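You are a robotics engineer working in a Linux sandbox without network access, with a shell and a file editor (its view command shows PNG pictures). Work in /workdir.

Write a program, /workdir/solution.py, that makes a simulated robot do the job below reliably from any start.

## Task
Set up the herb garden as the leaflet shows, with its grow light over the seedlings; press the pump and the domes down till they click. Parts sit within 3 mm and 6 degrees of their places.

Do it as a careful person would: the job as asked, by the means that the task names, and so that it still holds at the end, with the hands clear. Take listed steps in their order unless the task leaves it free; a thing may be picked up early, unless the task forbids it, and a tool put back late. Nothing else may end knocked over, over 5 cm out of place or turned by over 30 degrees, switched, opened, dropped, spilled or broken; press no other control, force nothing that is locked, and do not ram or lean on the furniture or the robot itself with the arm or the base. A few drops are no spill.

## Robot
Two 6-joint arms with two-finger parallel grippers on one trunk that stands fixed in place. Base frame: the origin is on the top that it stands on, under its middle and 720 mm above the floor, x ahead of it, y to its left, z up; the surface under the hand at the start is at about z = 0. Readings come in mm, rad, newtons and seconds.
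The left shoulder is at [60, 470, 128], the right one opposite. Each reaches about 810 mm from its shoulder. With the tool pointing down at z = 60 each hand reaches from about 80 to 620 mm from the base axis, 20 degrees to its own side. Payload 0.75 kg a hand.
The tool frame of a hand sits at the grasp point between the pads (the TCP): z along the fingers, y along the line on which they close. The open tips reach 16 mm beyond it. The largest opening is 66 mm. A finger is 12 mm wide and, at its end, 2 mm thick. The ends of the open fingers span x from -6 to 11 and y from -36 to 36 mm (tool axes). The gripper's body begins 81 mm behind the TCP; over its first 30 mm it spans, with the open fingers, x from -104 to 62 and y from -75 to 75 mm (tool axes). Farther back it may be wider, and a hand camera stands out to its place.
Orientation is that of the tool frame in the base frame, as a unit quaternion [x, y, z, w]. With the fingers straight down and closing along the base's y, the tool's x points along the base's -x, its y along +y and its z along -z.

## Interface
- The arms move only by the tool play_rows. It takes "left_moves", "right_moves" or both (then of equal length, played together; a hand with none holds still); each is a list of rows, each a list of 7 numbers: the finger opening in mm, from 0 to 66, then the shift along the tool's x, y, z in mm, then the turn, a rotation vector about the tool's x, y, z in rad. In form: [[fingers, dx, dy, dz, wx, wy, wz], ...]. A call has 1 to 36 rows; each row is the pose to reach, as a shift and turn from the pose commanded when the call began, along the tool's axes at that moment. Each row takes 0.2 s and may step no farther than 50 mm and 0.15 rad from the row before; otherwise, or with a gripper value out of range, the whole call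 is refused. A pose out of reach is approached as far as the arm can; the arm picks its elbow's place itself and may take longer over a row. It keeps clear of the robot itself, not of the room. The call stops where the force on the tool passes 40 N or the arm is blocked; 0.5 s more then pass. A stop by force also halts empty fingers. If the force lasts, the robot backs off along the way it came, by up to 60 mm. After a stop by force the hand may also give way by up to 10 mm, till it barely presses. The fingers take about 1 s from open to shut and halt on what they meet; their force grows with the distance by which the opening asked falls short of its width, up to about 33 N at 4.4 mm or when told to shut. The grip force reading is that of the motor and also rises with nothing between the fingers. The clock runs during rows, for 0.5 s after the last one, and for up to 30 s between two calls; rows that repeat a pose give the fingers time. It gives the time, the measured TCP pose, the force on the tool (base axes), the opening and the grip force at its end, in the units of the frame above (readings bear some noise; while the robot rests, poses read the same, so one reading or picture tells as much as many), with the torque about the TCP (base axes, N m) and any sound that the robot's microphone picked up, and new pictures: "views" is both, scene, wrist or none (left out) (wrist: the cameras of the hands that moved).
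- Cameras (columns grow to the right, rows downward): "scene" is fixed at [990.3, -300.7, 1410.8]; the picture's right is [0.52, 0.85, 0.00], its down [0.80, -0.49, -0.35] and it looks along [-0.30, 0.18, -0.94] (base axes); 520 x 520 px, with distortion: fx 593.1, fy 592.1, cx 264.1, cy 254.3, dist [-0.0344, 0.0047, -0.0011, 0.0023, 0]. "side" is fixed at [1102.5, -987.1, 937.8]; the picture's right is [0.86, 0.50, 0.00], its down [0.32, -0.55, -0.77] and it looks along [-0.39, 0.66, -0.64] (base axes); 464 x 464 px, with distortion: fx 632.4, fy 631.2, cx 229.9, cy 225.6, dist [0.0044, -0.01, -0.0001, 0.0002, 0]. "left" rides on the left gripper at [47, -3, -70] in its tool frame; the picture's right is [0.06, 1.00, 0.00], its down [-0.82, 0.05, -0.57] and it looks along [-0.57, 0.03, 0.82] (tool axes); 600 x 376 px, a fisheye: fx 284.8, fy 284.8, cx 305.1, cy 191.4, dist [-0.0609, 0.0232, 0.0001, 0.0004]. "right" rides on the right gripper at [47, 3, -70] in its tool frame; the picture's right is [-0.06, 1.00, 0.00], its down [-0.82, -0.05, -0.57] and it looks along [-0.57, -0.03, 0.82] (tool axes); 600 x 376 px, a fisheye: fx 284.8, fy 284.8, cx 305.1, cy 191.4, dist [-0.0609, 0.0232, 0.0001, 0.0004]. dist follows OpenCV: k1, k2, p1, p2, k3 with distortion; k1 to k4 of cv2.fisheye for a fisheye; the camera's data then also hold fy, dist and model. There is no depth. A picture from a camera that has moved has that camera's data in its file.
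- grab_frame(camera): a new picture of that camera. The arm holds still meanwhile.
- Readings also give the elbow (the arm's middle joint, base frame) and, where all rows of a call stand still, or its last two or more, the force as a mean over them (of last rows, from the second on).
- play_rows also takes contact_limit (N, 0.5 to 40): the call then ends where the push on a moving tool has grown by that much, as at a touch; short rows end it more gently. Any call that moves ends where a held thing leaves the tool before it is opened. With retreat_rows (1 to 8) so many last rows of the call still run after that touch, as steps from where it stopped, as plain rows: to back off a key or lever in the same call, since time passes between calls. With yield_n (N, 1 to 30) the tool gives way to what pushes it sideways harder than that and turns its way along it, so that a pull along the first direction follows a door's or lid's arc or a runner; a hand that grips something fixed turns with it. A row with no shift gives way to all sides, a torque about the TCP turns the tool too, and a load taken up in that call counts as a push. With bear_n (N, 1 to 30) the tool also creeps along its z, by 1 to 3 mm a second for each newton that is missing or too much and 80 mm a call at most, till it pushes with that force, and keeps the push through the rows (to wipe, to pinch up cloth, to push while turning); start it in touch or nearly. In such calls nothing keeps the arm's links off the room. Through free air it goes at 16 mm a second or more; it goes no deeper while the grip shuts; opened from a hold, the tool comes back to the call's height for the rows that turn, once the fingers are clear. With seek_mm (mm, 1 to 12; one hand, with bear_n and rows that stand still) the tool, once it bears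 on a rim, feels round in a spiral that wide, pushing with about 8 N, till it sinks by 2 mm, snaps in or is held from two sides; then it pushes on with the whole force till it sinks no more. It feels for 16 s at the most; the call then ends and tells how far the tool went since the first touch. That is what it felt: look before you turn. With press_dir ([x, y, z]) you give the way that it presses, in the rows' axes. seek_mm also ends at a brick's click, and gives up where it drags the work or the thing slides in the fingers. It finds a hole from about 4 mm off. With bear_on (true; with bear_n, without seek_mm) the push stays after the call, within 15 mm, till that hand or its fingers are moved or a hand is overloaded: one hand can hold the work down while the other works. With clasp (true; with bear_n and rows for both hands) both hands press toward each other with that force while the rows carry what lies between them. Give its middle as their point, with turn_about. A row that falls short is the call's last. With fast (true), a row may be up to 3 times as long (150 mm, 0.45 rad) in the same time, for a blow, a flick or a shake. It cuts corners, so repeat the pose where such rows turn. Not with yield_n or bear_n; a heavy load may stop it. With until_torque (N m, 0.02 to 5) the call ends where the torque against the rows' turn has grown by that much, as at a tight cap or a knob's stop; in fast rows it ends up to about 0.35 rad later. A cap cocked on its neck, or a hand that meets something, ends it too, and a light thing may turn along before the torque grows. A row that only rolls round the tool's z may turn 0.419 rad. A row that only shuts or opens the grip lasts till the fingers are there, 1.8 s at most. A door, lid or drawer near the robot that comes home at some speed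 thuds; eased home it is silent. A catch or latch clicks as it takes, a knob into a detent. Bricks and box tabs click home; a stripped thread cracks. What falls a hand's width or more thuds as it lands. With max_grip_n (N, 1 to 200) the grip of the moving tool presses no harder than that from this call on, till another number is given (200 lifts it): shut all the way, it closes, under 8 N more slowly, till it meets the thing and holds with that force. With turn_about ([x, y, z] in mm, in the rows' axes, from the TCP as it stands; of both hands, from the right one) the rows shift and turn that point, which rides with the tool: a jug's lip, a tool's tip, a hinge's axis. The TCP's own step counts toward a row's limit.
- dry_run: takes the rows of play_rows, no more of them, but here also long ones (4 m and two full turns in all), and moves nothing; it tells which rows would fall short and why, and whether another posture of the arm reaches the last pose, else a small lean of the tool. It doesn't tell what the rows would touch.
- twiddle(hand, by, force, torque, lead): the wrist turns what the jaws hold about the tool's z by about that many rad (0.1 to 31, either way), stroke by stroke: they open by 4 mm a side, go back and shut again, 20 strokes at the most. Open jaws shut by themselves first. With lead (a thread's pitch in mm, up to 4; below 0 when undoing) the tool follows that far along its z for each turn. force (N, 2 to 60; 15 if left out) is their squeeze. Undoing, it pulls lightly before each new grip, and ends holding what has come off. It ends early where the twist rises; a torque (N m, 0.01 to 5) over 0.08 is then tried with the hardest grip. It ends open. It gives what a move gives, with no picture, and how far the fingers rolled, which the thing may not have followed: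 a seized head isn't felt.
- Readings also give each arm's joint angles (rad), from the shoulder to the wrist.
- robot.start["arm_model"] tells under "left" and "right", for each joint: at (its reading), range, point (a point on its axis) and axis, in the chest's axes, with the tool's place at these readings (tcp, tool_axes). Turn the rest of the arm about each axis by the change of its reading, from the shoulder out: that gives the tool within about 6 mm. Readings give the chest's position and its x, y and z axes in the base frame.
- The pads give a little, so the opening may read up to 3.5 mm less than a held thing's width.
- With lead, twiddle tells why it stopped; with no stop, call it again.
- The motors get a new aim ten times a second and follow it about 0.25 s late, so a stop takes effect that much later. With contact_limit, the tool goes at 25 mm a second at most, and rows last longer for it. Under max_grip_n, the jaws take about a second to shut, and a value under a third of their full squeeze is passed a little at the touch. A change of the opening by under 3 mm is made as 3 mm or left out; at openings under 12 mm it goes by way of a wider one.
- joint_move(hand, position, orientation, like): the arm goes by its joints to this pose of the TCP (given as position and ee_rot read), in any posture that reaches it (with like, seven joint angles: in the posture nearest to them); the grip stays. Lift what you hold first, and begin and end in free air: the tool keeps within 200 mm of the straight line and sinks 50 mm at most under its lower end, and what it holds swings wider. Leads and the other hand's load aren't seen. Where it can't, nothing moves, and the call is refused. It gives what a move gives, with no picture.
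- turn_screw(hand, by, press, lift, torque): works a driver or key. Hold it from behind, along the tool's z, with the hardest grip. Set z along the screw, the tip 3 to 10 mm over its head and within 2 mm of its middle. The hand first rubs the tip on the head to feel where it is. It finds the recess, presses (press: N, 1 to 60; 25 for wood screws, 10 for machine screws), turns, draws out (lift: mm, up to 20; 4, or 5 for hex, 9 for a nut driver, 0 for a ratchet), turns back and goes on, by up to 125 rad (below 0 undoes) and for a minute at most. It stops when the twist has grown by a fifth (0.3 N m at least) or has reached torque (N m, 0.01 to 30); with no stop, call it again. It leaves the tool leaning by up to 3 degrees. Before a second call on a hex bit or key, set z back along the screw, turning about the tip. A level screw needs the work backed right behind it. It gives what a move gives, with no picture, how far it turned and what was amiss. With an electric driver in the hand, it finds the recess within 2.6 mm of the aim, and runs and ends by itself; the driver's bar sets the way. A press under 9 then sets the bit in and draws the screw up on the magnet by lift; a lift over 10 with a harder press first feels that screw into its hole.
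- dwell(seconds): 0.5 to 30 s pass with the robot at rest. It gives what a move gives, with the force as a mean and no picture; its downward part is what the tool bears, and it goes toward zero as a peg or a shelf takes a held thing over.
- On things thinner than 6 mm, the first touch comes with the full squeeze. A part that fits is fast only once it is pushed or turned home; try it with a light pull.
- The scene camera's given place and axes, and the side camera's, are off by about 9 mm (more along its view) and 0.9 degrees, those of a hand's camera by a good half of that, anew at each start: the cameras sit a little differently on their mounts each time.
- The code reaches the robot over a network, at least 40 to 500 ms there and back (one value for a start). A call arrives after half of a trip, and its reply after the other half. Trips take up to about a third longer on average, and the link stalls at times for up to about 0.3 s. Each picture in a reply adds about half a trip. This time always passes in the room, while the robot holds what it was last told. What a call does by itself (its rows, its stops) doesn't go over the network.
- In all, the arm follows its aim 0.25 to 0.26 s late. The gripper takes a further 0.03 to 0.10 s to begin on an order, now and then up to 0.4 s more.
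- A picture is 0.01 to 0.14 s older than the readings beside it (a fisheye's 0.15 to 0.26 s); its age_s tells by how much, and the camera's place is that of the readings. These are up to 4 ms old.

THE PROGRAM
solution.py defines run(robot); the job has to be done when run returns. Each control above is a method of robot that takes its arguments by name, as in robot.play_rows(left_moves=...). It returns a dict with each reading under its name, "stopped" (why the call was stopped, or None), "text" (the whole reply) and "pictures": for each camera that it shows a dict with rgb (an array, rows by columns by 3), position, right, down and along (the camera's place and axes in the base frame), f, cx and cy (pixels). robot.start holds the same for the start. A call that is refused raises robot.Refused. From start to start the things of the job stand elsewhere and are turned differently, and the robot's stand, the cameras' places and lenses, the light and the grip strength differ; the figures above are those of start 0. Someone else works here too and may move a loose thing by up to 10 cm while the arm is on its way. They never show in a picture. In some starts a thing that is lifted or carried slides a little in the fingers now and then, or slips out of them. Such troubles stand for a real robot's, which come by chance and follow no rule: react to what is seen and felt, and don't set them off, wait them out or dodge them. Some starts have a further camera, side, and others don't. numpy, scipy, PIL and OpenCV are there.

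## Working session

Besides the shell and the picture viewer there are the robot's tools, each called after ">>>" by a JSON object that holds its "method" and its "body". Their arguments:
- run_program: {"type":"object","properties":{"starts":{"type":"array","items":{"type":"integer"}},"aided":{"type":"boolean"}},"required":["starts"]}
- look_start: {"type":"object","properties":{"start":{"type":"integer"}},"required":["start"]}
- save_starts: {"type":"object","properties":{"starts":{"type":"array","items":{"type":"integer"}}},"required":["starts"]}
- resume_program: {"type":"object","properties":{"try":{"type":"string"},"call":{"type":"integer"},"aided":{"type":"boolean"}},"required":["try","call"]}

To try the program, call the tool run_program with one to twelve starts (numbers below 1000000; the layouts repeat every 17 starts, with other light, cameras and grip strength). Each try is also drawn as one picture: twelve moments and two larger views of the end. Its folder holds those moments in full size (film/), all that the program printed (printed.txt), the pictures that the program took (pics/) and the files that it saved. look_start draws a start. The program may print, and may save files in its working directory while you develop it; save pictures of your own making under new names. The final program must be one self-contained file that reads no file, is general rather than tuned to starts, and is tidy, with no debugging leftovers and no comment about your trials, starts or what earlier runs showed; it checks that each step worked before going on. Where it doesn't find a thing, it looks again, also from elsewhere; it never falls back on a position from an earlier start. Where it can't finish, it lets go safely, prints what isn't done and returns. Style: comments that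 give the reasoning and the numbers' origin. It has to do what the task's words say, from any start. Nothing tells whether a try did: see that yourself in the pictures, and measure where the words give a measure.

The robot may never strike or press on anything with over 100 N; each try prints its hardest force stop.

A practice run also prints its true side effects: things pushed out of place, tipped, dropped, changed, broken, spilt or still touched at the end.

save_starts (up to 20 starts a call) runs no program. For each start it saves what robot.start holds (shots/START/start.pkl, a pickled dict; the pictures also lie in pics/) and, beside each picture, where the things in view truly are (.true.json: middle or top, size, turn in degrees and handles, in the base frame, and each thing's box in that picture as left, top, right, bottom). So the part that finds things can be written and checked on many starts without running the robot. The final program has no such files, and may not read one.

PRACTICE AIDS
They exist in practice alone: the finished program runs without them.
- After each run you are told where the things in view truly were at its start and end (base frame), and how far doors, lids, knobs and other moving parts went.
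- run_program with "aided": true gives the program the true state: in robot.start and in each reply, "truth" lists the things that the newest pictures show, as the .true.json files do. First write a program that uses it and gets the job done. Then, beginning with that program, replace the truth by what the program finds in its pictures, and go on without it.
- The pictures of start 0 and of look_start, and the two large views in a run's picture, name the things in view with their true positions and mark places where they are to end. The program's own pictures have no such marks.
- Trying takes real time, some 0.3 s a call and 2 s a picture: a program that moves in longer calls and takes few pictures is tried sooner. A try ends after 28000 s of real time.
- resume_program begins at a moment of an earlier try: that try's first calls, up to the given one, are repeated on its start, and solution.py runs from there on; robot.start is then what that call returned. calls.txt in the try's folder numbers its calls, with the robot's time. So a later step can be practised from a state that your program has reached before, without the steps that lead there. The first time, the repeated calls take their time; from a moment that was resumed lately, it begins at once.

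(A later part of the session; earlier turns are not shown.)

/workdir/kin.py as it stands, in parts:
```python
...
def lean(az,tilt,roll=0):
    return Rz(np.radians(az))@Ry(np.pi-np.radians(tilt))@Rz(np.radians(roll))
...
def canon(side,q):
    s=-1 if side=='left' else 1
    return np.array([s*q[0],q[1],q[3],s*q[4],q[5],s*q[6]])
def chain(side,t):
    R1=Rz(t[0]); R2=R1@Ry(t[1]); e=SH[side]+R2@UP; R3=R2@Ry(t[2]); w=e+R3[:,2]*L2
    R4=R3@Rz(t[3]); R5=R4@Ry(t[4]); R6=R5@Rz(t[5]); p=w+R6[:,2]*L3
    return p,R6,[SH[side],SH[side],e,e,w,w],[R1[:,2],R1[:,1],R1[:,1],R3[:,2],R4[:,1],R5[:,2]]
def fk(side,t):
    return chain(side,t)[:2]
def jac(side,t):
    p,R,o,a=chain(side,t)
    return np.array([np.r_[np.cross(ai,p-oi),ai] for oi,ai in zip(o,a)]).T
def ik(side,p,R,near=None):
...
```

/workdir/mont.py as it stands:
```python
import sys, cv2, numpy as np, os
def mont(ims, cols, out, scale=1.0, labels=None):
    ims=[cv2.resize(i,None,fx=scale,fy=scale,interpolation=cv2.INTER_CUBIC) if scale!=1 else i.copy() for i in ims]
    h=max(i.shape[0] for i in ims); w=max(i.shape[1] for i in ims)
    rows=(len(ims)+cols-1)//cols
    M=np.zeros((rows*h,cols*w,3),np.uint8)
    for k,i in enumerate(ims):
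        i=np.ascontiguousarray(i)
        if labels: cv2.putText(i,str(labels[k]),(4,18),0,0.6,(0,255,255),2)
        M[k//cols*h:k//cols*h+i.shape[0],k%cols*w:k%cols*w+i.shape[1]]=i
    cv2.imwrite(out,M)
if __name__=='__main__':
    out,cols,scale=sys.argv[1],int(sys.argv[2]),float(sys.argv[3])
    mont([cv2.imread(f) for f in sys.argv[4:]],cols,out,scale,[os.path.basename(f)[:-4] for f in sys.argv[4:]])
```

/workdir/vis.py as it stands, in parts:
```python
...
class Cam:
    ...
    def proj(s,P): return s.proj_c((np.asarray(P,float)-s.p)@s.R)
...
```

```bash
cd /workdir; cat > fitarm.py <<'EOF'
import pickle,numpy as np,sys
from vis import *
from kin import *
from scipy.optimize import least_squares
np.set_printoptions(linewidth=200,suppress=True,precision=2)
def load(run):
    L=pickle.load(open(run+'/log.pkl','rb')); B=pickle.load(open(run+'/ba.pkl','rb'))
    D=[]; last={}; k=0
    for e in L:
        if not e['side']: continue
        s=e['side']; o=e['out']; R=Rot.from_quat(o[s+'_ee_rot']).as_matrix(); p=np.array(o[s+'_position'])
        q=canon(s,o[s+'_joint angles']); t=ik(s,p,R,q)
        d=q-last.get(s,q); last[s]=q
        if s in o['pictures']:
            c=Cam(o['pictures'][s])
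            D.append(dict(s=s,q=q,t=t,p=p,R=R,d=d,cmd=e['cmd'],cR=c.R,cp=c.p,bR=B['R'][k],bp=B['p'][k],near=B['near'][k],F=np.r_[o[s+'_ft_force'],o[s+'_wrist_torque']])); k+=1
    return D,B
def grav(s,t):
    p,R,o,a=chain(s,t)
    ms=[(0.8,(o[1]+o[2])/2,1),(0.65,(o[2]+o[4])/2,2),(0.9,p-R[:,2]*120-R[:,0]*8,5)]
    return np.array([sum(m*9.81e-3*np.cross(c-o[j],[0,0,-1])@a[j] for m,c,l in ms if l>=j) for j in range(6)])
if __name__=='__main__':
  for run in sys.argv[1:]:
    D,B=load(run); pickle.dump((D,B['S']),open(run+'/D.pkl','wb'))
    print(run)
    for s in('left','right'):
        d=[x for x in D if x['s']==s]
        print(s,'q-ik',np.degrees(np.mean([x['q']-x['t'] for x in d],0)),np.degrees(np.std([x['q']-x['t'] for x in d],0)))
        m=np.array([np.r_[x['R'].T@(x['cp']-x['p']),np.degrees(Rot.from_matrix(x['R'].T@x['cR']).as_rotvec())] for x in d]); print('  mount',m.mean(0),m.std(0))
        m=np.array([x['p']-fk(s,x['q'])[0] for x in d]); print('  p-fk',m.mean(0),m.std(0))
EOF
python3 fitarm.py runs/003_start13 runs/003_start7 runs/003_start9
```

```text
runs/003_start13
left q-ik [-0.01  0.03  0.01  0.01 -0.02  0.03] [0.04 0.04 0.07 0.09 0.08 0.08]
  mount [ 47.44  -2.64 -69.52 -28.06 -26.4   83.59] [0.4  0.49 0.19 0.07 0.07 0.05]
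  p-fk [-0.03  0.05  0.25] [0.32 0.3  0.33]
right q-ik [-0.    0.03  0.   -0.03  0.   -0.03] [0.04 0.06 0.09 0.09 0.09 0.08]
  mount [ 46.65   3.11 -70.05 -26.93 -28.48  90.2 ] [0.4  0.56 0.22 0.07 0.06 0.05]
  p-fk [-0.1   0.03  0.29] [0.28 0.22 0.38]
runs/003_start7
left q-ik [ 0.    0.01  0.03  0.02 -0.04  0.05] [0.04 0.06 0.07 0.07 0.08 0.08]
  mount [ 47.8   -2.65 -69.41 -28.09 -26.43  83.66] [0.3  0.63 0.18 0.05 0.06 0.05]
  p-fk [-0.08 -0.04  0.25] [0.23 0.32 0.46]
right q-ik [ 0.    0.03 -0.01 -0.    0.02 -0.06] [0.05 0.06 0.09 0.08 0.09 0.06]
  mount [ 46.55   3.25 -70.27 -26.88 -28.55  90.18] [0.41 0.82 0.21 0.07 0.05 0.03]
  p-fk [-0.03 -0.02  0.24] [0.27 0.27 0.38]
runs/003_start9
left q-ik [-0.    0.02  0.03  0.   -0.03  0.03] [0.05 0.05 0.08 0.09 0.08 0.09]
  mount [ 47.82  -2.62 -69.49 -28.08 -26.49  83.63] [0.58 0.76 0.23 0.06 0.07 0.05]
  p-fk [-0.04  0.03  0.27] [0.25 0.33 0.34]
right q-ik [ 0.01  0.02  0.02 -0.02 -0.02 -0.04] [0.05 0.05 0.1  0.08 0.09 0.08]
  mount [ 46.67   3.57 -70.37 -26.83 -28.52  90.23] [0.65 0.77 0.25 0.05 0.05 0.05]
  p-fk [-0.06 -0.03  0.33] [0.27 0.3  0.41]
```

```bash
cd /workdir; cat > fit2.py <<'EOF'
from fitarm import *
def skew(v): return np.array([[0,-v[2],v[1]],[v[2],0,-v[0]],[-v[1],v[0],0]])
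MP={'left':np.array([47.5,-2.64,-69.5]),'right':np.array([46.6,3.3,-70.2])}
def rows(x,feats,src):
    s=x['s']; t=(x['t']+x['q'])/2; p,R,o,a=chain(s,t)
    c=x['cp'] if src=='cam' else p+R@MP[s]
    J=np.array([np.r_[ai,np.cross(ai,c-oi)] for oi,ai in zip(o,a)]).T
    cols={}
    g=grav(s,t)
    for j in range(6):
        cols[f'off{j}']=J[:,j]*np.pi/180
        if 'grav' in feats and j in(1,2,3,4): cols[f'g{j}']=J[:,j]*g[j]*np.pi/180
        if 'back' in feats: cols[f'b{j}']=J[:,j]*np.sign(x['d'][j])*np.pi/180
        if 'gsign' in feats and j in(3,4,5): cols[f'gs{j}']=J[:,j]*np.tanh(g[j]/0.03)*np.pi/180
        if 'gain' in feats: cols[f'k{j}']=J[:,j]*t[j]*np.pi/180
        if 'err' in feats: cols[f'e{j}']=J[:,j]*(x['cmd'][j]-t[j])
    for j in range(3):
        cols[f'mr{j}']=np.r_[R[:,j],0,0,0]*np.pi/180; cols[f'mp{j}']=np.r_[0,0,0,R[:,j]]
        if 'base' in feats:
            e=np.eye(3)[j]; cols[f'bp{j}']=np.r_[0,0,0,e]; cols[f'br{j}']=np.r_[e,np.cross(e,c-SH[s])]*np.pi/180
    cols={s[0]+k:v for k,v in cols.items()}
    for j in range(3):
        e=np.eye(3)[j]; cols[f'Gp{j}']=np.r_[0,0,0,e]; cols[f'Gr{j}']=np.r_[e,np.cross(e,c-[450,0,0])]*np.pi/180
    cols['Gs']=np.r_[0,0,0,c-[450,0,200]]/100
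    y=np.r_[Rot.from_matrix(x['bR']@x['cR'].T).as_rotvec(),x['bp']-c]
    return cols,y
def fit(D,feats,src,show=False):
    RR=[rows(x,feats,src) for x in D]; names=sorted({k for c,_ in RR for k in c})
    A=np.array([[c.get(k,np.zeros(6)) for k in names] for c,_ in RR]).transpose(0,2,1); y=np.array([y for _,y in RR])
    w=np.array([1/.003]*3+[1.]*3)*np.array([1 if x['near']>25 else 0.2 for x in D])[:,None]
    pr=np.array([1/10 if ('p' in k[1:3] or k[0]=='G') else 1/3 for k in names])
    x=np.linalg.lstsq(np.vstack([(A*w[:,:,None]).reshape(-1,len(names)),np.diag(pr)]),np.r_[(y*w).ravel(),pr*0],rcond=None)[0]
    r=y-A@x; r[:,:3]*=180/np.pi
    ok=np.array([x_['near']>25 for x_ in D])
    print(feats,src,'rms',np.sqrt((r[ok]**2).mean(0)))
    if show:
        for s in 'lrG': print('   ',' '.join(f'{k[1:]}={v:.2f}' for k,v in zip(names,x) if k[0]==s))
    return r
if __name__=='__main__':
  for run in sys.argv[1:]:
    D,S=pickle.load(open(run+'/D.pkl','rb')); print(run)
    for f in([],['grav'],['grav','back'],['grav','gsign'],['grav','gain'],['grav','base'],['grav','err']): fit(D,f,'fk')
    fit(D,['grav','back'],'cam')
    fit(D,['grav','back','gsign'],'fk',True)
EOF
python3 fit2.py runs/003_start13 runs/003_start7 runs/003_start9
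```

```text
runs/003_start13
[] fk rms [0.04 0.03 0.05 0.38 0.33 0.55]
['grav'] fk rms [0.04 0.04 0.05 0.38 0.33 0.51]
['grav', 'back'] fk rms [0.04 0.03 0.05 0.37 0.3  0.47]
['grav', 'gsign'] fk rms [0.04 0.03 0.05 0.38 0.33 0.51]
['grav', 'gain'] fk rms [0.04 0.03 0.05 0.36 0.32 0.5 ]
['grav', 'base'] fk rms [0.03 0.03 0.04 0.34 0.32 0.53]
['grav', 'err'] fk rms [0.04 0.04 0.05 0.38 0.31 0.49]
['grav', 'back'] cam rms [0.04 0.03 0.05 0.37 0.29 0.47]
['grav', 'back', 'gsign'] fk rms [0.04 0.03 0.04 0.37 0.3  0.47]
    b0=-0.01 b1=0.02 b2=0.01 b3=-0.02 b4=0.00 b5=0.01 g1=-0.01 g2=-0.29 g3=0.29 g4=0.27 gs3=-0.04 gs4=-1.45 gs5=0.02 mp0=0.62 mp1=-1.80 mp2=-5.41 mr0=-0.29 mr1=-0.26 mr2=-0.82 off0=0.11 off1=0.19 off2=1.13 off3=-0.74 off4=-1.44 off5=-0.96
    b0=-0.02 b1=-0.01 b2=-0.04 b3=-0.00 b4=-0.02 b5=-0.01 g1=-0.00 g2=0.17 g3=-0.28 g4=-0.28 gs3=0.04 gs4=-1.14 gs5=-0.06 mp0=-7.83 mp1=3.52 mp2=10.78 mr0=-0.17 mr1=-0.05 mr2=0.48 off0=0.12 off1=0.40 off2=-0.59 off3=-1.08 off4=-1.05 off5=0.78
    p0=-8.64 p1=-8.20 p2=-1.59 r0=-0.67 r1=1.03 r2=-0.65 s=2.88
runs/003_start7
[] fk rms [0.08 0.11 0.07 0.33 0.36 0.72]
['grav'] fk rms [0.07 0.11 0.07 0.33 0.35 0.7 ]
['grav', 'back'] fk rms [0.07 0.09 0.06 0.31 0.35 0.62]
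['grav', 'gsign'] fk rms [0.07 0.1  0.06 0.33 0.35 0.7 ]
['grav', 'gain'] fk rms [0.07 0.11 0.06 0.32 0.34 0.66]
['grav', 'base'] fk rms [0.06 0.1  0.06 0.37 0.34 0.63]
['grav', 'err'] fk rms [0.07 0.1  0.06 0.32 0.35 0.67]
['grav', 'back'] cam rms [0.07 0.09 0.06 0.3  0.38 0.63]
['grav', 'back', 'gsign'] fk rms [0.07 0.09 0.06 0.31 0.35 0.62]
    b0=-0.00 b1=-0.01 b2=-0.01 b3=-0.01 b4=0.00 b5=0.01 g1=0.02 g2=-0.44 g3=-0.14 g4=0.60 gs3=0.01 gs4=-0.13 gs5=0.07 mp0=-0.07 mp1=-1.87 mp2=4.64 mr0=-0.47 mr1=0.39 mr2=-1.39 off0=-1.55 off1=0.04 off2=1.17 off3=1.84 off4=-2.38 off5=-1.53
    b0=-0.01 b1=-0.03 b2=-0.10 b3=-0.02 b4=-0.04 b5=-0.05 g1=-0.02 g2=-0.03 g3=0.36 g4=-0.31 gs3=-0.01 gs4=0.96 gs5=-0.03 mp0=-4.65 mp1=-0.29 mp2=-4.35 mr0=0.08 mr1=-0.03 mr2=-1.36 off0=-1.09 off1=-0.23 off2=0.13 off3=0.80 off4=-0.21 off5=-1.35
    p0=-8.87 p1=12.06 p2=-5.84 r0=0.84 r1=1.25 r2=-0.57 s=1.18
runs/003_start9
[] fk rms [0.07 0.06 0.12 0.35 0.39 0.51]
['grav'] fk rms [0.07 0.06 0.11 0.33 0.36 0.49]
['grav', 'back'] fk rms [0.06 0.05 0.1  0.3  0.32 0.45]
['grav', 'gsign'] fk rms [0.07 0.06 0.11 0.34 0.35 0.5 ]
['grav', 'gain'] fk rms [0.07 0.06 0.11 0.35 0.31 0.47]
['grav', 'base'] fk rms [0.07 0.06 0.11 0.33 0.35 0.5 ]
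['grav', 'err'] fk rms [0.07 0.06 0.11 0.32 0.33 0.48]
['grav', 'back'] cam rms [0.06 0.05 0.1  0.28 0.32 0.46]
['grav', 'back', 'gsign'] fk rms [0.06 0.05 0.1  0.3  0.32 0.45]
    b0=-0.02 b1=-0.03 b2=-0.05 b3=-0.04 b4=-0.05 b5=-0.04 g1=0.02 g2=-0.14 g3=0.16 g4=0.13 gs3=-0.00 gs4=0.09 gs5=0.07 mp0=4.89 mp1=2.42 mp2=1.22 mr0=-0.06 mr1=-0.81 mr2=-0.52 off0=-0.61 off1=-0.06 off2=0.39 off3=0.67 off4=0.10 off5=-0.32
    b0=-0.02 b1=-0.04 b2=-0.04 b3=-0.03 b4=-0.02 b5=-0.04 g1=-0.00 g2=0.02 g3=-0.03 g4=0.08 gs3=0.00 gs4=0.48 gs5=-0.08 mp0=-1.70 mp1=-1.70 mp2=2.28 mr0=-0.04 mr1=-0.33 mr2=0.55 off0=-0.41 off1=-0.22 off2=0.42 off3=0.34 off4=0.81 off5=0.44
    p0=3.30 p1=1.64 p2=3.53 r0=-0.10 r1=-0.54 r2=0.06 s=-0.71
```

```bash
cd /workdir
cat > fric.py <<'EOF'
from fitarm import *
for run in ['runs/003_start13','runs/003_start7','runs/003_start9']:
    D,S=pickle.load(open(run+'/D.pkl','rb'))
    for s in('left','right'):
        d=[x for x in D if x['s']==s]
        tau=np.array([jac(s,x['t']).T@(x['F']*[1e-3,1e-3,1e-3,1,1,1]) for x in d]); e=np.degrees([x['cmd']-x['t'] for x in d]); g=np.array([grav(s,x['t']) for x in d]); dq=np.degrees([x['d'] for x in d])
        print(run,s)
        for j in range(6):
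            ok=np.abs(dq[:,j])>1.5
            A=np.c_[np.ones(ok.sum()),np.sign(dq[ok,j]),g[ok,j]]
            if j in(0,5): A=A[:,:2]
            c=np.linalg.lstsq(A,e[ok,j],rcond=None)[0]; c2=np.linalg.lstsq(A,tau[ok,j],rcond=None)[0]
            A3=np.c_[np.ones(len(e)),tau[:,j],g[:,j]]; c3=np.linalg.lstsq(A3,e[:,j],rcond=None)[0]
            print('  j',j,'e~[1,sgn,g]',c,'res %.2f'%np.std(A@c-e[ok,j]),'| tau~',c2,'res %.2f'%np.std(A@c2-tau[ok,j]),'| e~[1,tau,g]',c3,'res %.2f'%np.std(A3@c3-e[:,j]),'g %.1f+-%.1f'%(g[:,j].mean(),g[:,j].std()))
EOF
python3 fric.py | head -28
```

```text
runs/003_start13 left
  j 0 e~[1,sgn,g] [0.02 0.08] res 0.16 | tau~ [ 0.08 -0.32] res 0.46 | e~[1,tau,g] [ 0.04 -0.13  0.  ] res 0.17 g 0.0+-0.0
  j 1 e~[1,sgn,g] [ 0.36  0.9  -0.12] res 0.23 | tau~ [-1.59  0.59  0.4 ] res 0.71 | e~[1,tau,g] [-1.52  0.09  0.21] res 0.82 g 5.8+-1.1
  j 2 e~[1,sgn,g] [-2.84  0.33  0.7 ] res 0.37 | tau~ [ 1.78 -4.1  -0.37] res 1.00 | e~[1,tau,g] [-0.89 -0.08  0.21] res 0.37 g 3.9+-0.1
  j 3 e~[1,sgn,g] [-0.05 -0.   -0.45] res 0.24 | tau~ [-0.04  0.03  0.18] res 0.23 | e~[1,tau,g] [-0.05 -0.14 -0.47] res 0.24 g 0.0+-0.1
  j 4 e~[1,sgn,g] [-0.09  0.22 -0.24] res 0.28 | tau~ [-0.3   0.63  3.73] res 2.66 | e~[1,tau,g] [ 0.13  0.01 -0.98] res 0.34 g 0.3+-0.1
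  j 5 e~[1,sgn,g] [-0.03  0.12] res 0.24 | tau~ [ 0.   -0.02] res 0.04 | e~[1,tau,g] [-0.06 -2.33  2.84] res 0.23 g 0.0+-0.0
runs/003_start13 right
  j 0 e~[1,sgn,g] [0.22 0.06] res 0.18 | tau~ [ 0.05 -0.23] res 0.58 | e~[1,tau,g] [ 0.24 -0.09  0.  ] res 0.18 g 0.0+-0.0
  j 1 e~[1,sgn,g] [ 0.86  0.97 -0.14] res 0.19 | tau~ [-1.62  0.51  0.35] res 1.12 | e~[1,tau,g] [-0.84  0.05  0.16] res 0.89 g 6.3+-1.2
  j 2 e~[1,sgn,g] [ 2.48  0.35 -0.73] res 0.27 | tau~ [ 7.29 -3.97 -1.68] res 0.89 | e~[1,tau,g] [ 3.35 -0.09 -0.94] res 0.26 g 3.9+-0.2
  j 3 e~[1,sgn,g] [-0.34  0.24  1.48] res 0.30 | tau~ [-0.03 -0.05 -0.42] res 0.24 | e~[1,tau,g] [-0.45 -0.81  0.32] res 0.30 g -0.1+-0.1
  j 4 e~[1,sgn,g] [-0.04  0.19  0.17] res 0.24 | tau~ [ 1.22  0.71 -1.95] res 2.61 | e~[1,tau,g] [ 0.15  0.02 -0.44] res 0.28 g 0.3+-0.1
  j 5 e~[1,sgn,g] [0.23 0.09] res 0.39 | tau~ [ 0.   -0.02] res 0.03 | e~[1,tau,g] [ 0.23 -1.78 -4.59] res 0.38 g -0.0+-0.0
runs/003_start7 left
  j 0 e~[1,sgn,g] [-0.04  0.08] res 0.13 | tau~ [-0.04 -0.22] res 0.43 | e~[1,tau,g] [-0.06 -0.12  0.  ] res 0.14 g 0.0+-0.0
  j 1 e~[1,sgn,g] [ 0.35  0.9  -0.16] res 0.16 | tau~ [0.54 0.38 0.03] res 1.19 | e~[1,tau,g] [-2.12  0.07  0.29] res 0.69 g 5.8+-1.2
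  j 2 e~[1,sgn,g] [ 1.52  0.33 -0.39] res 0.19 | tau~ [-0.78 -3.77  0.3 ] res 0.80 | e~[1,tau,g] [ 1.62 -0.09 -0.42] res 0.25 g 3.8+-0.1
  j 3 e~[1,sgn,g] [0.01 0.13 0.68] res 0.22 | tau~ [ 0.04  0.03 -0.31] res 0.18 | e~[1,tau,g] [0.08 0.08 0.13] res 0.25 g 0.1+-0.1
  j 4 e~[1,sgn,g] [-0.21  0.23  0.09] res 0.18 | tau~ [0.49 0.88 0.43] res 2.22 | e~[1,tau,g] [-0.08  0.02 -0.52] res 0.28 g 0.2+-0.1
  j 5 e~[1,sgn,g] [0.   0.16] res 0.18 | tau~ [-0.   -0.01] res 0.03 | e~[1,tau,g] [ 0.01 -2.7  -1.05] res 0.23 g 0.0+-0.0
runs/003_start7 right
  j 0 e~[1,sgn,g] [-0.49  0.13] res 0.10 | tau~ [-0.23 -0.18] res 0.50 | e~[1,tau,g] [-0.51 -0.03  0.  ] res 0.16 g 0.0+-0.0
  j 1 e~[1,sgn,g] [ 1.8   1.13 -0.43] res 0.21 | tau~ [ 2.95  1.61 -0.32] res 1.20 | e~[1,tau,g] [-2.29  0.19  0.18] res 0.84 g 6.8+-0.9
  j 2 e~[1,sgn,g] [-1.11  0.4   0.25] res 0.37 | tau~ [ 5.24 -4.43 -1.25] res 1.62 | e~[1,tau,g] [-0.35 -0.09  0.07] res 0.35 g 3.8+-0.1
  j 3 e~[1,sgn,g] [ 1.19  0.12 -0.39] res 0.21 | tau~ [ 0.01 -0.01 -0.48] res 0.16 | e~[1,tau,g] [ 1.18  0.09 -0.73] res 0.23 g -0.0+-0.1
  j 4 e~[1,sgn,g] [ 0.21  0.17 -0.96] res 0.29 | tau~ [-2.08  0.53  6.75] res 3.40 | e~[1,tau,g] [ 0.44  0.01 -1.86] res 0.32 g 0.3+-0.1
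  j 5 e~[1,sgn,g] [-0.42  0.22] res 0.22 | tau~ [-0.   -0.02] res 0.04 | e~[1,tau,g] [-0.35 -2.72  6.37] res 0.26 g -0.0+-0.0
```

```bash
cd /workdir; cat > solution.py <<'EOF'
import pickle, os, time, sys, threading
sys.path.insert(0,'/workdir')
from kin import *
np.set_printoptions(linewidth=200,suppress=True,precision=2)
def run(robot):
    tm=threading.Timer(420,lambda:os._exit(3)); tm.daemon=True; tm.start()
    f=open('log.txt','w'); side='right'; S={}
    def meas(o): return np.array(o[side+'_position']),Rot.from_quat(o[side+'_ee_rot']).as_matrix()
    def rep(o,tag):
        p,R=meas(o); t=ik(side,p,R); tc=ik(side,S['p'],S['R'])
        print(tag,'cmd',S['p'],'err',p-S['p'],'dq',np.degrees(t-tc),'F',o[side+'_ft_force'],o['stopped'],o['time_s'],file=f,flush=True)
    def jm(p,R):
        o=robot.joint_move(hand=side,position=[float(v) for v in p],orientation=[float(v) for v in Rot.from_matrix(R).as_quat()]); S['p']=np.array(p,float); S['R']=R; rep(o,'jm'); return o
    def mv(d,n=1,hold=0,w=66,tag='mv',**kw):
        v=S['R'].T@np.array(d,float)
        rows=[[w,*[float(x) for x in v*k/n],0,0,0] for k in range(1,n+1)]; rows+=rows[-1:]*hold
        o=robot.play_rows(right_moves=rows,**kw); S['p']=S['p']+d; rep(o,f'{tag}{d}'); return o
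    jm([400,-450,280],lean(0,0))
    o=jm([480,-130,230],lean(40,30)); print(o['text'][:200],file=f)
    rep(robot.dwell(seconds=1),'dwell'); rep(robot.dwell(seconds=3),'dwell')
    for k in range(4): mv([0,0,-8])
    for k in range(5): mv([0,0,-1])
    for k in range(10): mv([0,0,4])
    for k in range(4): mv([0,0,-8])
    for k in range(5): mv([1,-1,0])
    for k in range(5): mv([-1,1,0])
    for k in range(5): mv([1,1,0])
    for k in range(5): mv([-1,-1,0])
    for k in range(3):
        mv([0,-100,30],4); mv([0,100,-30],4)
    mv([0,0,50],2); rep(robot.dwell(seconds=1),'dwell'); rep(robot.dwell(seconds=3),'dwell')
    mv([0,0,-50],2); rep(robot.dwell(seconds=1),'dwell'); rep(robot.dwell(seconds=3),'dwell')
    jm([330,-560,150],lean(-20,0))
    mv([0,0,-110],5,w=0)
    o=mv([0,0,-50],25,w=0,contact_limit=3); print(o['text'],file=f)
    mv([0,0,0],2,w=0); mv([0,0,10],2,w=0); mv([0,0,30],2,w=0); mv([0,0,30],2,w=0); mv([0,0,-20],2,w=0)
    o=mv([0,0,0],12,w=0,bear_n=10); print(o['text'],file=f)
    o=mv([0,0,0],20,w=0,bear_n=10)
    o=mv([0,0,0],20,w=0,bear_n=25); print(o['text'],file=f)
    mv([0,0,0],2,w=0); mv([0,0,30],2,w=0); mv([0,0,60],2,w=0); mv([0,0,-20],2,w=0)
    jm([330,-560,150],lean(-20,0))
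    tm.cancel()
EOF
```

```text
(no output)
```

>>> {"method": "run_program", "body": {"starts": [7]}}

```text
start 7: the program ran to its end; ended at 88 s after 75 calls; force stops 2, the hardest at 51 N; side effects: chair a is still touched; picture: runs/004_start7/film.png
truly, at the start (base frame, mm): herb garden tank middle [472.0, 88.0, 43.0], turned 99.0 degrees; level float middle [569.0, -202.0, 61.0], turned 90.0 degrees; garden deck middle [320.0, -321.0, 23.0], turned 40.0 degrees; net pot middle [556.0, -363.0, 36.0], turned 108.0 degrees; basil seedling middle [547.0, 338.0, 46.0], turned 88.0 degrees; net pot middle [497.0, -252.0, 36.0], turned 90.0 degrees; basil seedling middle [650.0, 408.0, 19.0], turned -82.0 degrees; net pot middle [519.0, -132.0, 36.0], turned 163.0 degrees; basil seedling middle [615.0, 489.0, 46.0], turned 124.0 degrees; grow light middle [462.0, 390.0, 17.0], turned 88.0 degrees; water pump middle [563.0, -251.0, 24.0], turned -48.0 degrees; seedling dome middle [467.0, 342.0, 39.0], turned 88.0 degrees; seedling dome middle [424.0, 417.0, 39.0], turned 88.0 degrees; seedling dome middle [633.0, 293.0, 35.0], turned 70.0 degrees; herb garden leaflet middle [166.0, 136.0, 133.0], turned 92.0 degrees; seedling board middle [473.0, 390.0, 4.0], turned 88.0 degrees
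truly, at the end (base frame, mm): herb garden tank middle [472.0, 88.0, 43.0], turned 99.0 degrees; level float middle [569.0, -202.0, 61.0], turned 90.0 degrees; garden deck middle [320.0, -321.0, 23.0], turned 40.0 degrees; net pot middle [556.0, -363.0, 36.0], turned 108.0 degrees; basil seedling middle [547.0, 338.0, 46.0], turned 88.0 degrees; net pot middle [497.0, -252.0, 36.0], turned 90.0 degrees; basil seedling middle [650.0, 408.0, 19.0], turned -82.0 degrees; net pot middle [519.0, -132.0, 36.0], turned 163.0 degrees; basil seedling middle [615.0, 489.0, 46.0], turned 124.0 degrees; grow light middle [462.0, 390.0, 17.0], turned 88.0 degrees; water pump middle [563.0, -251.0, 24.0], turned -48.0 degrees; seedling dome middle [467.0, 342.0, 39.0], turned 88.0 degrees; seedling dome middle [424.0, 417.0, 39.0], turned 88.0 degrees; seedling dome middle [633.0, 293.0, 35.0], turned 70.0 degrees; herb garden leaflet middle [166.0, 136.0, 133.0], turned 92.0 degrees; seedling board middle [473.0, 390.0, 4.0], turned 88.0 degrees
```

```bash
cd /workdir; grep -v -E '^(left|chest|right_(el|jo|ee|wr|wi|fi)|right joints|time_s)' runs/004_start7/log.txt | sed 's/  */ /g; s/None//; s/cmd \[[^]]*\]//' | cut -c1-170
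```

```text
jm  err [ 3.2 -1.4 -14.9] dq [-0.2 1.75 0.87 -0.1 -0.32 -0.22] F [-0.1, -0.8, -6.4]  1.3
jm  err [-2.4 -3.2 -9.7] dq [-0.03 0.28 0.89 -0.24 0.53 0.51] F [-12.0, -9.7, -5.6]  2.8

dwell  err [-2. -2.1 -9. ] dq [ 0. 0.31 0.8 -0.13 0.31 0.21] F [-9.7, -7.8, -3.0]  4.4
dwell  err [-1.4 -1.6 -8.4] dq [ 0.02 0.4 0.58 -0.19 0.34 0.24] F [-7.7, -6.2, -2.5]  7.9
mv[0, 0, -8]  err [ 0.2 -0.3 -3.2] dq [-0. 0.43 -0.24 -0.12 0.48 0.13] F [2.5, 3.3, 6.8]  8.7
mv[0, 0, -8]  err [ 0.2 -0.4 -2.8] dq [-0.06 0.39 -0.25 0.03 0.49 0.03] F [3.0, 2.5, 6.1]  9.5
mv[0, 0, -8]  err [-0.4 -1. -3.9] dq [-0.02 0.26 0.14 -0.11 0.27 0.11] F [3.5, 2.4, 6.2]  10.2
mv[0, 0, -8]  err [-0.2 -1. -2.2] dq [-0.06 0.18 -0.02 -0.04 0.36 0.16] F [3.1, 1.9, 6.9]  11.0
mv[0, 0, -1]  err [-0.1 -0.8 -2.2] dq [-0.05 0.22 -0.08 -0.05 0.38 0.18] F [2.7, 1.4, 6.0]  11.7
mv[0, 0, -1]  err [ 0. -0.9 -2.5] dq [-0.06 0.23 -0.04 -0.04 0.32 0.16] F [3.2, 2.5, 6.7]  12.5
mv[0, 0, -1]  err [ 0. -0.9 -2.4] dq [-0.06 0.23 -0.06 -0.04 0.34 0.16] F [3.2, 1.9, 6.5]  13.2
mv[0, 0, -1]  err [ 0.1 -0.8 -2.5] dq [-0.06 0.26 -0.08 -0.04 0.34 0.16] F [2.2, 2.0, 6.0]  14.0
mv[0, 0, -1]  err [ 0.3 -0.7 -2.9] dq [-0.07 0.32 -0.09 -0.03 0.29 0.15] F [2.7, 2.1, 5.7]  14.8
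mv[0, 0, 4]  err [-0.6 -1.2 -7.6] dq [-0.03 0.37 0.65 -0.11 -0.23 0.25] F [-6.8, -7.1, -2.7]  15.5
mv[0, 0, 4]  err [ -1.1 -1.8 -11.1] dq [-0.06 0.48 1.04 -0.05 -0.37 0.08] F [-11.3, -9.3, -6.4]  16.3
mv[0, 0, 4]  err [ -1.6 -1.7 -12.4] dq [-0. 0.59 1.04 -0.1 -0.19 0.09] F [-11.0, -8.7, -5.7]  17.0
mv[0, 0, 4]  err [ -1.3 -1.3 -12. ] dq [-0.02 0.57 1.03 -0.01 -0.31 0.04] F [-10.4, -8.6, -7.0]  17.8
mv[0, 0, 4]  err [ -1.6 -1.7 -13.8] dq [-0.02 0.63 1.21 -0.05 -0.3 0.05] F [-9.3, -6.7, -6.4]  18.6
mv[0, 0, 4]  err [ -1.3 -1.2 -13. ] dq [ 0.01 0.7 0.95 -0.07 -0.11 0.08] F [-10.3, -7.3, -7.0]  19.3
mv[0, 0, 4]  err [ -1. -1.2 -12.9] dq [-0.03 0.73 0.88 -0.01 -0.06 -0.08] F [-10.7, -8.4, -7.1]  20.1
mv[0, 0, 4]  err [ -1.2 -1.3 -14. ] dq [-0.02 0.67 1.18 -0.02 -0.3 -0.08] F [-9.5, -7.2, -6.4]  20.8
mv[0, 0, 4]  err [ -1.3 -0.9 -14. ] dq [ 0.03 0.68 1.17 -0.04 -0.3 -0.02] F [-9.3, -6.9, -7.5]  21.6
mv[0, 0, 4]  err [ -1.2 -0.9 -14.1] dq [ 0.02 0.67 1.2 -0.04 -0.32 -0.03] F [-10.0, -8.2, -7.0]  22.4
mv[0, 0, -8]  err [ 0.1 0. -7.4] dq [-0.02 0.68 0.07 0.04 0.27 -0.01] F [5.1, 4.9, 6.0]  23.1
mv[0, 0, -8]  err [ 0. 0. -6.2] dq [-0.01 0.68 -0.15 0.03 0.49 0. ] F [5.0, 3.8, 5.8]  23.9
mv[0, 0, -8]  err [ 0.2 -0.2 -5.3] dq [-0.02 0.62 -0.2 -0.04 0.48 0.13] F [5.4, 3.9, 5.8]  24.6
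mv[0, 0, -8]  err [-0.1 -0.4 -5.4] dq [-0.01 0.56 -0.09 -0.04 0.44 0.14] F [5.3, 4.2, 6.1]  25.4
mv[1, -1, 0]  err [-1.1 0.4 -5.9] dq [ 0.18 0.54 0.02 -0.26 0.39 0.3 ] F [0.8, 1.9, 2.2]  26.2
mv[1, -1, 0]  err [-1.7 0.8 -6.3] dq [ 0.27 0.5 0.15 -0.31 0.29 0.4 ] F [0.2, 1.4, 4.1]  26.9
mv[1, -1, 0]  err [-1.6 0.5 -6.3] dq [ 0.24 0.48 0.19 -0.29 0.28 0.36] F [-0.9, 0.0, 1.2]  27.7
mv[1, -1, 0]  err [-1.6 0.1 -6.5] dq [ 0.2 0.43 0.3 -0.27 0.22 0.31] F [-1.5, 0.7, 2.3]  28.5
mv[1, -1, 0]  err [-1.8 0. -6.6] dq [ 0.2 0.39 0.38 -0.28 0.18 0.32] F [-2.3, 0.0, 0.7]  29.2
mv[-1, 1, 0]  err [-0.7 -1.1 -6.7] dq [-0.05 0.46 0.27 0.01 0.28 0.08] F [-2.4, -1.9, 1.7]  30.0
mv[-1, 1, 0]  err [ 0.2 -1.9 -6.9] dq [-0.22 0.52 0.22 0.14 0.29 -0.25] F [-1.7, -0.9, 1.8]  30.7
mv[-1, 1, 0]  err [-0.3 -1.2 -7. ] dq [-0.11 0.52 0.23 0.08 0.27 -0.11] F [1.2, -1.1, 1.9]  31.5
mv[-1, 1, 0]  err [-0.3 -1.1 -7.2] dq [-0.1 0.54 0.24 0.08 0.24 -0.1 ] F [1.9, 1.8, 2.6]  32.3
mv[-1, 1, 0]  err [ 0.2 -1. -7.3] dq [-0.13 0.63 0.13 0.1 0.26 -0.14] F [1.7, 1.1, 2.2]  33.0
mv[1, 1, 0]  err [-0.9 -1.9 -7.3] dq [-0.13 0.35 0.55 0.1 0.13 -0.15] F [-5.7, -6.7, -0.9]  33.8
mv[1, 1, 0]  err [-1.9 -2.6 -8.5] dq [-0.07 0.14 1.07 -0.05 -0.16 -0.04] F [-12.4, -10.2, -5.8]  34.5
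mv[1, 1, 0]  err [-1.5 -2.7 -8.2] dq [-0.16 0.16 0.99 0.13 -0.13 -0.19] F [-12.1, -10.7, -5.8]  35.3
mv[1, 1, 0]  err [-1.6 -2.5 -8.4] dq [-0.1 0.26 0.84 0.01 0.06 -0.09] F [-13.3, -11.0, -6.6]  36.0
mv[1, 1, 0]  err [-1.3 -2.6 -8.5] dq [-0.14 0.29 0.81 0.03 0.06 -0.13] F [-12.0, -10.2, -6.0]  36.8
mv[-1, -1, 0]  err [-0.3 -1.4 -8.4] dq [-0.1 0.6 0.32 0. 0.23 -0.08] F [-4.8, -4.0, -1.4]  37.6
mv[-1, -1, 0]  err [ 0.7 -0.4 -8.5] dq [-0.08 0.89 -0.09 -0.01 0.36 -0.05] F [3.2, 2.0, 4.0]  38.4
mv[-1, -1, 0]  err [ 1.1 0.3 -9.6] dq [-0.04 1.07 -0.13 -0.03 0.23 -0.01] F [6.4, 5.0, 5.1]  39.1
mv[-1, -1, 0]  err [ 1.2 0.3 -12.5] dq [-0.02 1.45 -0.32 -0.11 0.56 -0.04] F [9.0, 7.5, 5.8]  39.9
mv[-1, -1, 0]  err [ 1.1 0.8 -15.1] dq [ 0.01 1.7 -0.25 -0.05 0.48 0.01] F [10.1, 8.0, 4.6]  40.6
mv[0, -100, 30]  err [ 3.3 2.8 -16.5] dq [ 0.22 2.14 -0.27 -0.32 0.05 0.33] F [12.7, 6.3, 2.7]  42.0
mv[0, 100, -30]  err [-3.2 -3.8 -8.8] dq [-0.16 0.07 1.1 0.19 0.35 -0.28] F [-11.5, -9.0, -3.9]  43.3
mv[0, -100, 30]  err [ 2.7 3.8 -16.1] dq [ 0.4 2.06 -0.2 -0.43 -0.07 0.53] F [12.5, 6.9, 3.3]  44.7
mv[0, 100, -30]  err [-3. -4.2 -9.3] dq [-0.23 0.12 1.08 0.27 0.42 -0.38] F [-11.1, -8.8, -3.3]  46.1
mv[0, -100, 30]  err [ 3.9 3.4 -17. ] dq [ 0.22 2.24 -0.25 -0.19 -0.18 0.25] F [12.2, 7.8, 2.7]  47.4
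mv[0, 100, -30]  err [-3.4 -4.4 -9. ] dq [-0.22 0.02 1.16 0.26 0.44 -0.37] F [-11.5, -9.3, -3.5]  48.8
mv[0, 0, 50]  err [ -1.6 -2. -10.9] dq [-0.06 0.1 1.56 0.02 -0.48 -0.17] F [-11.0, -9.0, -8.0]  49.9
dwell  err [-1.5 -2.1 -9. ] dq [-0.13 0.1 1.2 0.17 -0.16 -0.26] F [-11.5, -9.6, -7.1]  51.5
dwell  err [-1.2 -1.7 -8.4] dq [-0.11 0.22 0.92 0.16 0.01 -0.24] F [-7.7, -7.2, -4.8]  55.0
mv[0, 0, -50]  err [ 0.1 -1.3 -2. ] dq [-0.09 0.22 -0.13 -0.08 0.49 -0.07] F [3.3, 2.1, 5.7]  56.0
dwell  err [-0.2 -1.3 -3.8] dq [-0.08 0.27 0.11 -0.04 0.3 -0.08] F [0.8, -0.3, 4.6]  57.5
dwell  err [-0.6 -1.4 -4.9] dq [-0.03 0.29 0.23 -0.16 0.29 0.01] F [-0.1, -0.6, 2.8]  61.1
jm  err [22.1 18.3 13.2] dq [ 2.98 -0.64 -1.81 2.63 -2.16 -2.79] F [4.4, 1.4, -3.5] stopped (right hand): the force on the tool passed its limit at 46 N (the readings are
mv[0, 0, -110]  err [33.8 28.2 50. ] dq [ 4.86 -5.23 -5.13 3.95 3.91 -0.3 ] F [1.3, 0.2, 2.7] stopped in row 5 (right hand): the force on the tool passed its limit at 51 
mv[0, 0, -50]  err [33.6 27.2 99.9] dq [ 4.89 -12.91 -8.28 3.53 14.7 -0.16] F [-2.4, -0.7, -1.1] stopped in row 2 (right hand): the force on the tool changed by as much a
right_position: [363.6, -532.8, 89.9]
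right_ft_force: [-2.4, -0.7, -1.1]
stops so far: 2, the hardest at 51 N
stopped in row 2 (right hand): the force on the tool changed by as much as was asked; the commanded pose now lies on the row's line, as far along as the tool got
mv[0, 0, 0]  err [33.6 27.2 99.9] dq [ 4.89 -12.91 -8.28 3.53 14.7 -0.16] F [-2.6, 0.6, -1.3]  66.9
mv[0, 0, 10]  err [29.8 28.1 91.5] dq [ 4.82 -11.2 -8.28 3.57 14.51 -0.2 ] F [-0.9, 0.3, -9.7]  67.8
mv[0, 0, 30]  err [26.3 27. 90.5] dq [ 4.43 -9.69 -9.23 3.41 13.96 -0.3 ] F [-0.1, 0.5, -8.1]  68.8
mv[0, 0, 30]  err [23.7 27. 91.1] dq [ 4.3 -8.2 -10.44 3.26 13.68 -0.16] F [-0.2, 0.8, -8.5]  69.8
mv[0, 0, -20]  err [ 28.2 25.4 105.2] dq [ 4.24 -10.78 -10.84 3.31 14.7 -0.23] F [2.1, 0.5, 7.0]  70.7
mv[0, 0, 0]  err [34.9 25.9 55.6] dq [ 4.61 -5.7 -5.81 3.7 4.7 -0.25] F [1.3, 0.2, 7.9]  73.7
right_position: [364.9, -534.1, 95.6]
right_ft_force: [1.3, 0.2, 7.9]
right_mean force: [1.68, -0.71, 6.22]
stops so far: 2, the hardest at 51 N
mv[0, 0, 0]  err [35.7 27.1 49.7] dq [ 4.95 -5.18 -5.07 3.59 3.19 0.19] F [-0.2, 1.8, 17.1]  78.2
mv[0, 0, 0]  err [38.7 26.9 49.7] dq [ 5.07 -5.25 -4.9 3.57 2.03 0.42] F [-6.2, 5.4, 31.2]  82.8
right_position: [368.7, -533.1, 89.7]
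right_ft_force: [-6.2, 5.4, 31.2]
right_mean force: [-6.21, 5.29, 30.55]
stops so far: 2, the hardest at 51 N
mv[0, 0, 0]  err [38.7 26.9 49.7] dq [ 5.07 -5.25 -4.9 3.57 2.03 0.42] F [-7.7, 5.6, 30.5]  83.8
mv[0, 0, 30]  err [28.5 27.7 26.1] dq [ 4.68 -2.12 -3.2 3.54 0.34 -0.16] F [-0.5, 1.2, -7.5]  84.7
mv[0, 0, 60]  err [22.6 25.8 25.7] dq [ 4.02 -1.97 -2.99 3.25 0. -0.04] F [-1.0, 1.2, -8.0]  85.7
mv[0, 0, -20]  err [26.9 24.4 40. ] dq [ 4. -3.51 -4.28 3.27 0.98 -0.06] F [2.0, -0.8, 6.1]  86.6
jm  err [ 0.9 8.5 -2.2] dq [ 1.04 -0.19 0.63 0.96 -0.43 -0.24] F [-6.3, 10.2, 0.4]  87.5
```

```bash
cd /workdir
python3 -c "
import pickle,cv2,numpy as np
from mont import mont
from vis import *
ims=[]
for s,side in ((7,'right'),(1,'right'),(11,'right')):
    d=pickle.load(open(f'shots/{s}/start.pkl','rb')); ims.append(d['pictures'][side]['rgb'][:,:,::-1])
for s in (7,1,11,0,13,8):
    d=pickle.load(open(f'shots/{s}/start.pkl','rb')); c=Cam(d['pictures']['scene'])
    X,Y=np.meshgrid(np.arange(0,752,2.),np.arange(-900,300,2.),indexing='ij'); uv=c.proj(np.stack([X,Y,X*0],-1)).astype(np.float32)
    im=cv2.remap(c.rgb[:,:,::-1],uv[...,0],uv[...,1],cv2.INTER_CUBIC); im[::50,::4]=255; im[::4,::50]=255; ims.append(im)
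mont(ims,3,'view/a.png',1)
"
```

```text
(no output)
```

View /workdir/view/a.png

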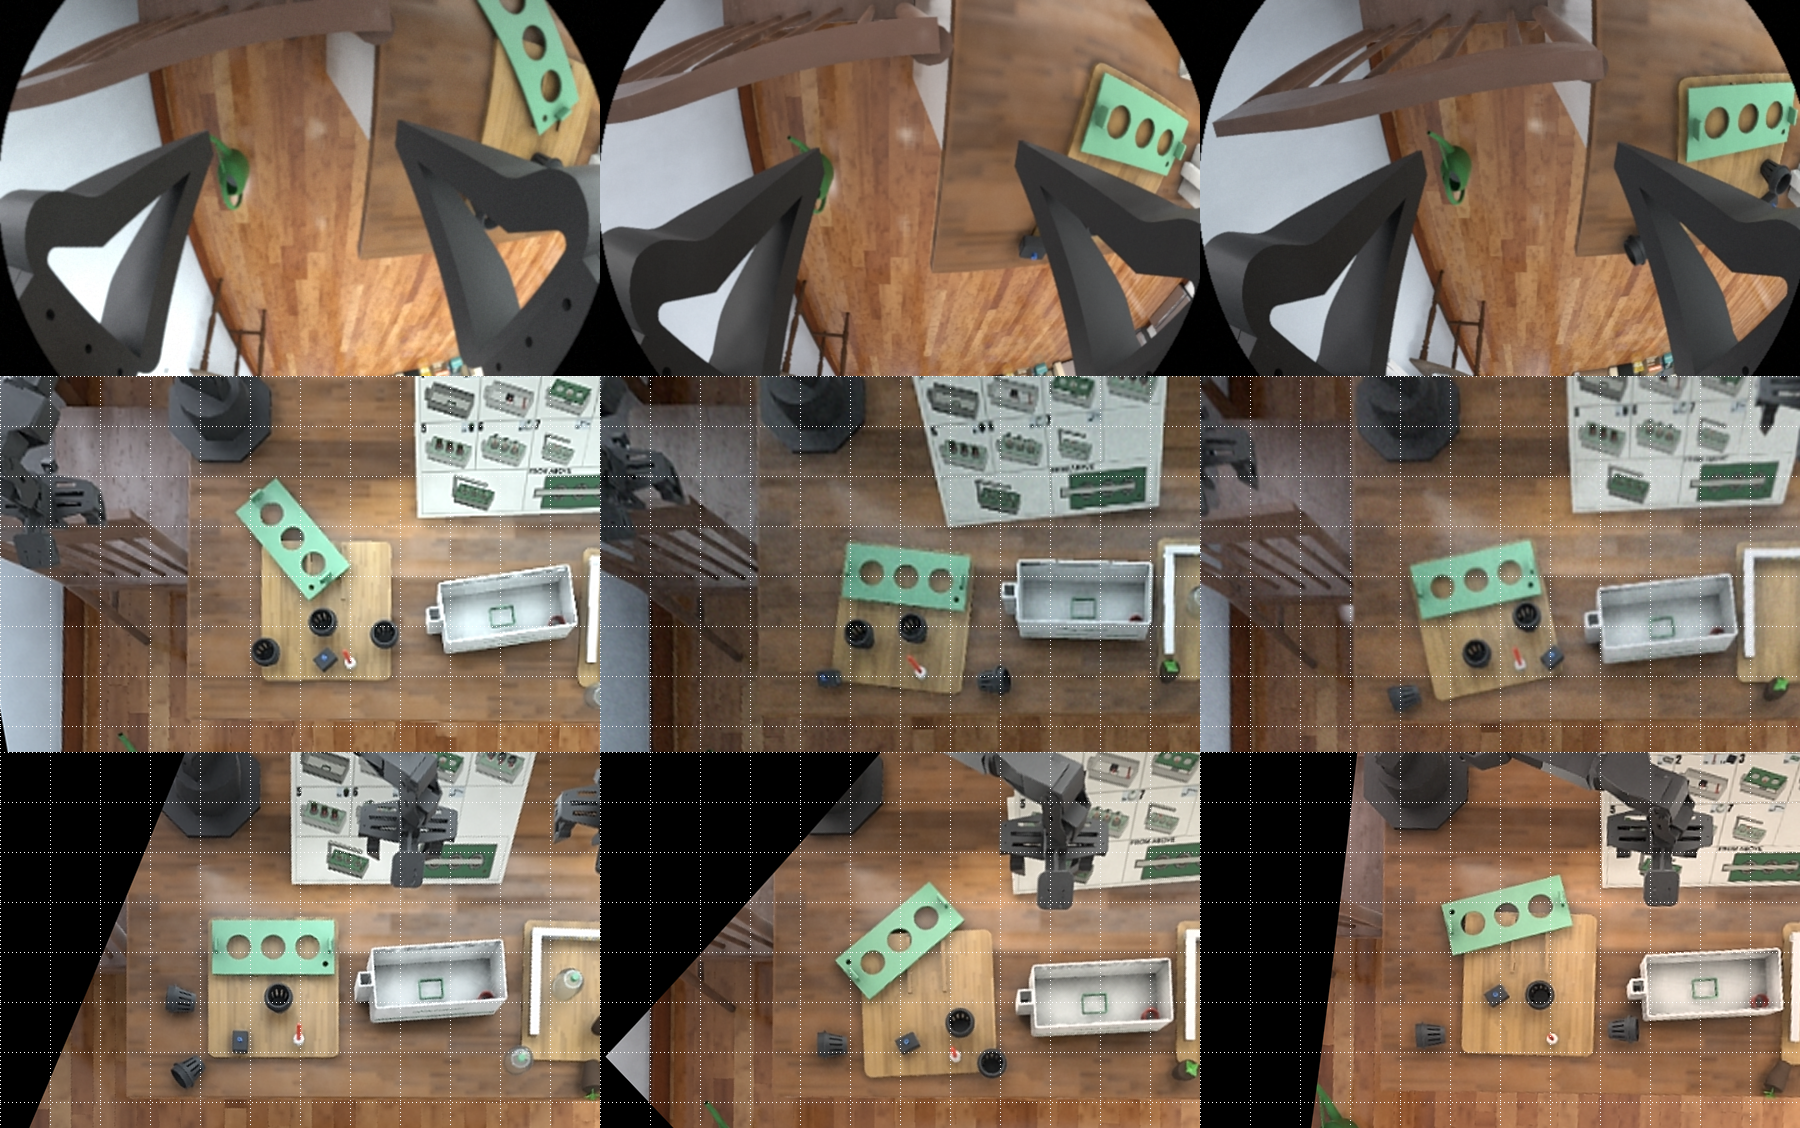

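```bash
cd /workdir
cat > fit3.py <<'EOF'
import fit2
from fit2 import *
MR={'left':Rot.from_rotvec(np.radians([-28.08,-26.44,83.63])).as_matrix(),'right':Rot.from_rotvec(np.radians([-26.88,-28.52,90.2])).as_matrix()}
for run in ['runs/003_start13','runs/003_start7','runs/003_start9']:
    D,S=pickle.load(open(run+'/D.pkl','rb'))
    for name in('q','t','avg','cam','all'):
        E=[]
        for x in D:
            x=dict(x); s=x['s']
            Rc=x['cR']@MR[s].T; tc=ik(s,x['cp']-Rc@MP[s],Rc,x['q'])
            t={'q':x['q'],'t':x['t'],'avg':(x['q']+x['t'])/2,'cam':tc,'all':(x['q']+x['t']+tc)/3}[name]
            p,R=fk(s,t); x['q']=x['t']=t; x['cR']=R@MR[s]; x['cp']=p+R@MP[s]; E.append(x)
        print(name,end=' '); fit(E,['back'],'cam')
EOF
python3 fit3.py
```

```text
q ['back'] cam rms [0.06 0.05 0.07 0.41 0.36 0.57]
t ['back'] cam rms [0.06 0.06 0.07 0.35 0.29 0.52]
avg ['back'] cam rms [0.05 0.05 0.06 0.36 0.31 0.52]
cam ['back'] cam rms [0.05 0.03 0.05 0.37 0.29 0.52]
all ['back'] cam rms [0.05 0.04 0.05 0.35 0.29 0.51]
q ['back'] cam rms [0.1  0.11 0.07 0.35 0.42 0.71]
t ['back'] cam rms [0.1  0.1  0.07 0.34 0.36 0.64]
avg ['back'] cam rms [0.09 0.1  0.07 0.32 0.37 0.65]
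cam ['back'] cam rms [0.08 0.09 0.06 0.32 0.39 0.66]
all ['back'] cam rms [0.09 0.09 0.06 0.31 0.37 0.64]
q ['back'] cam rms [0.08 0.07 0.12 0.36 0.4  0.51]
t ['back'] cam rms [0.07 0.07 0.12 0.29 0.33 0.44]
avg ['back'] cam rms [0.07 0.06 0.11 0.31 0.34 0.45]
cam ['back'] cam rms [0.06 0.05 0.1  0.29 0.34 0.47]
all ['back'] cam rms [0.07 0.06 0.11 0.29 0.33 0.45]
```

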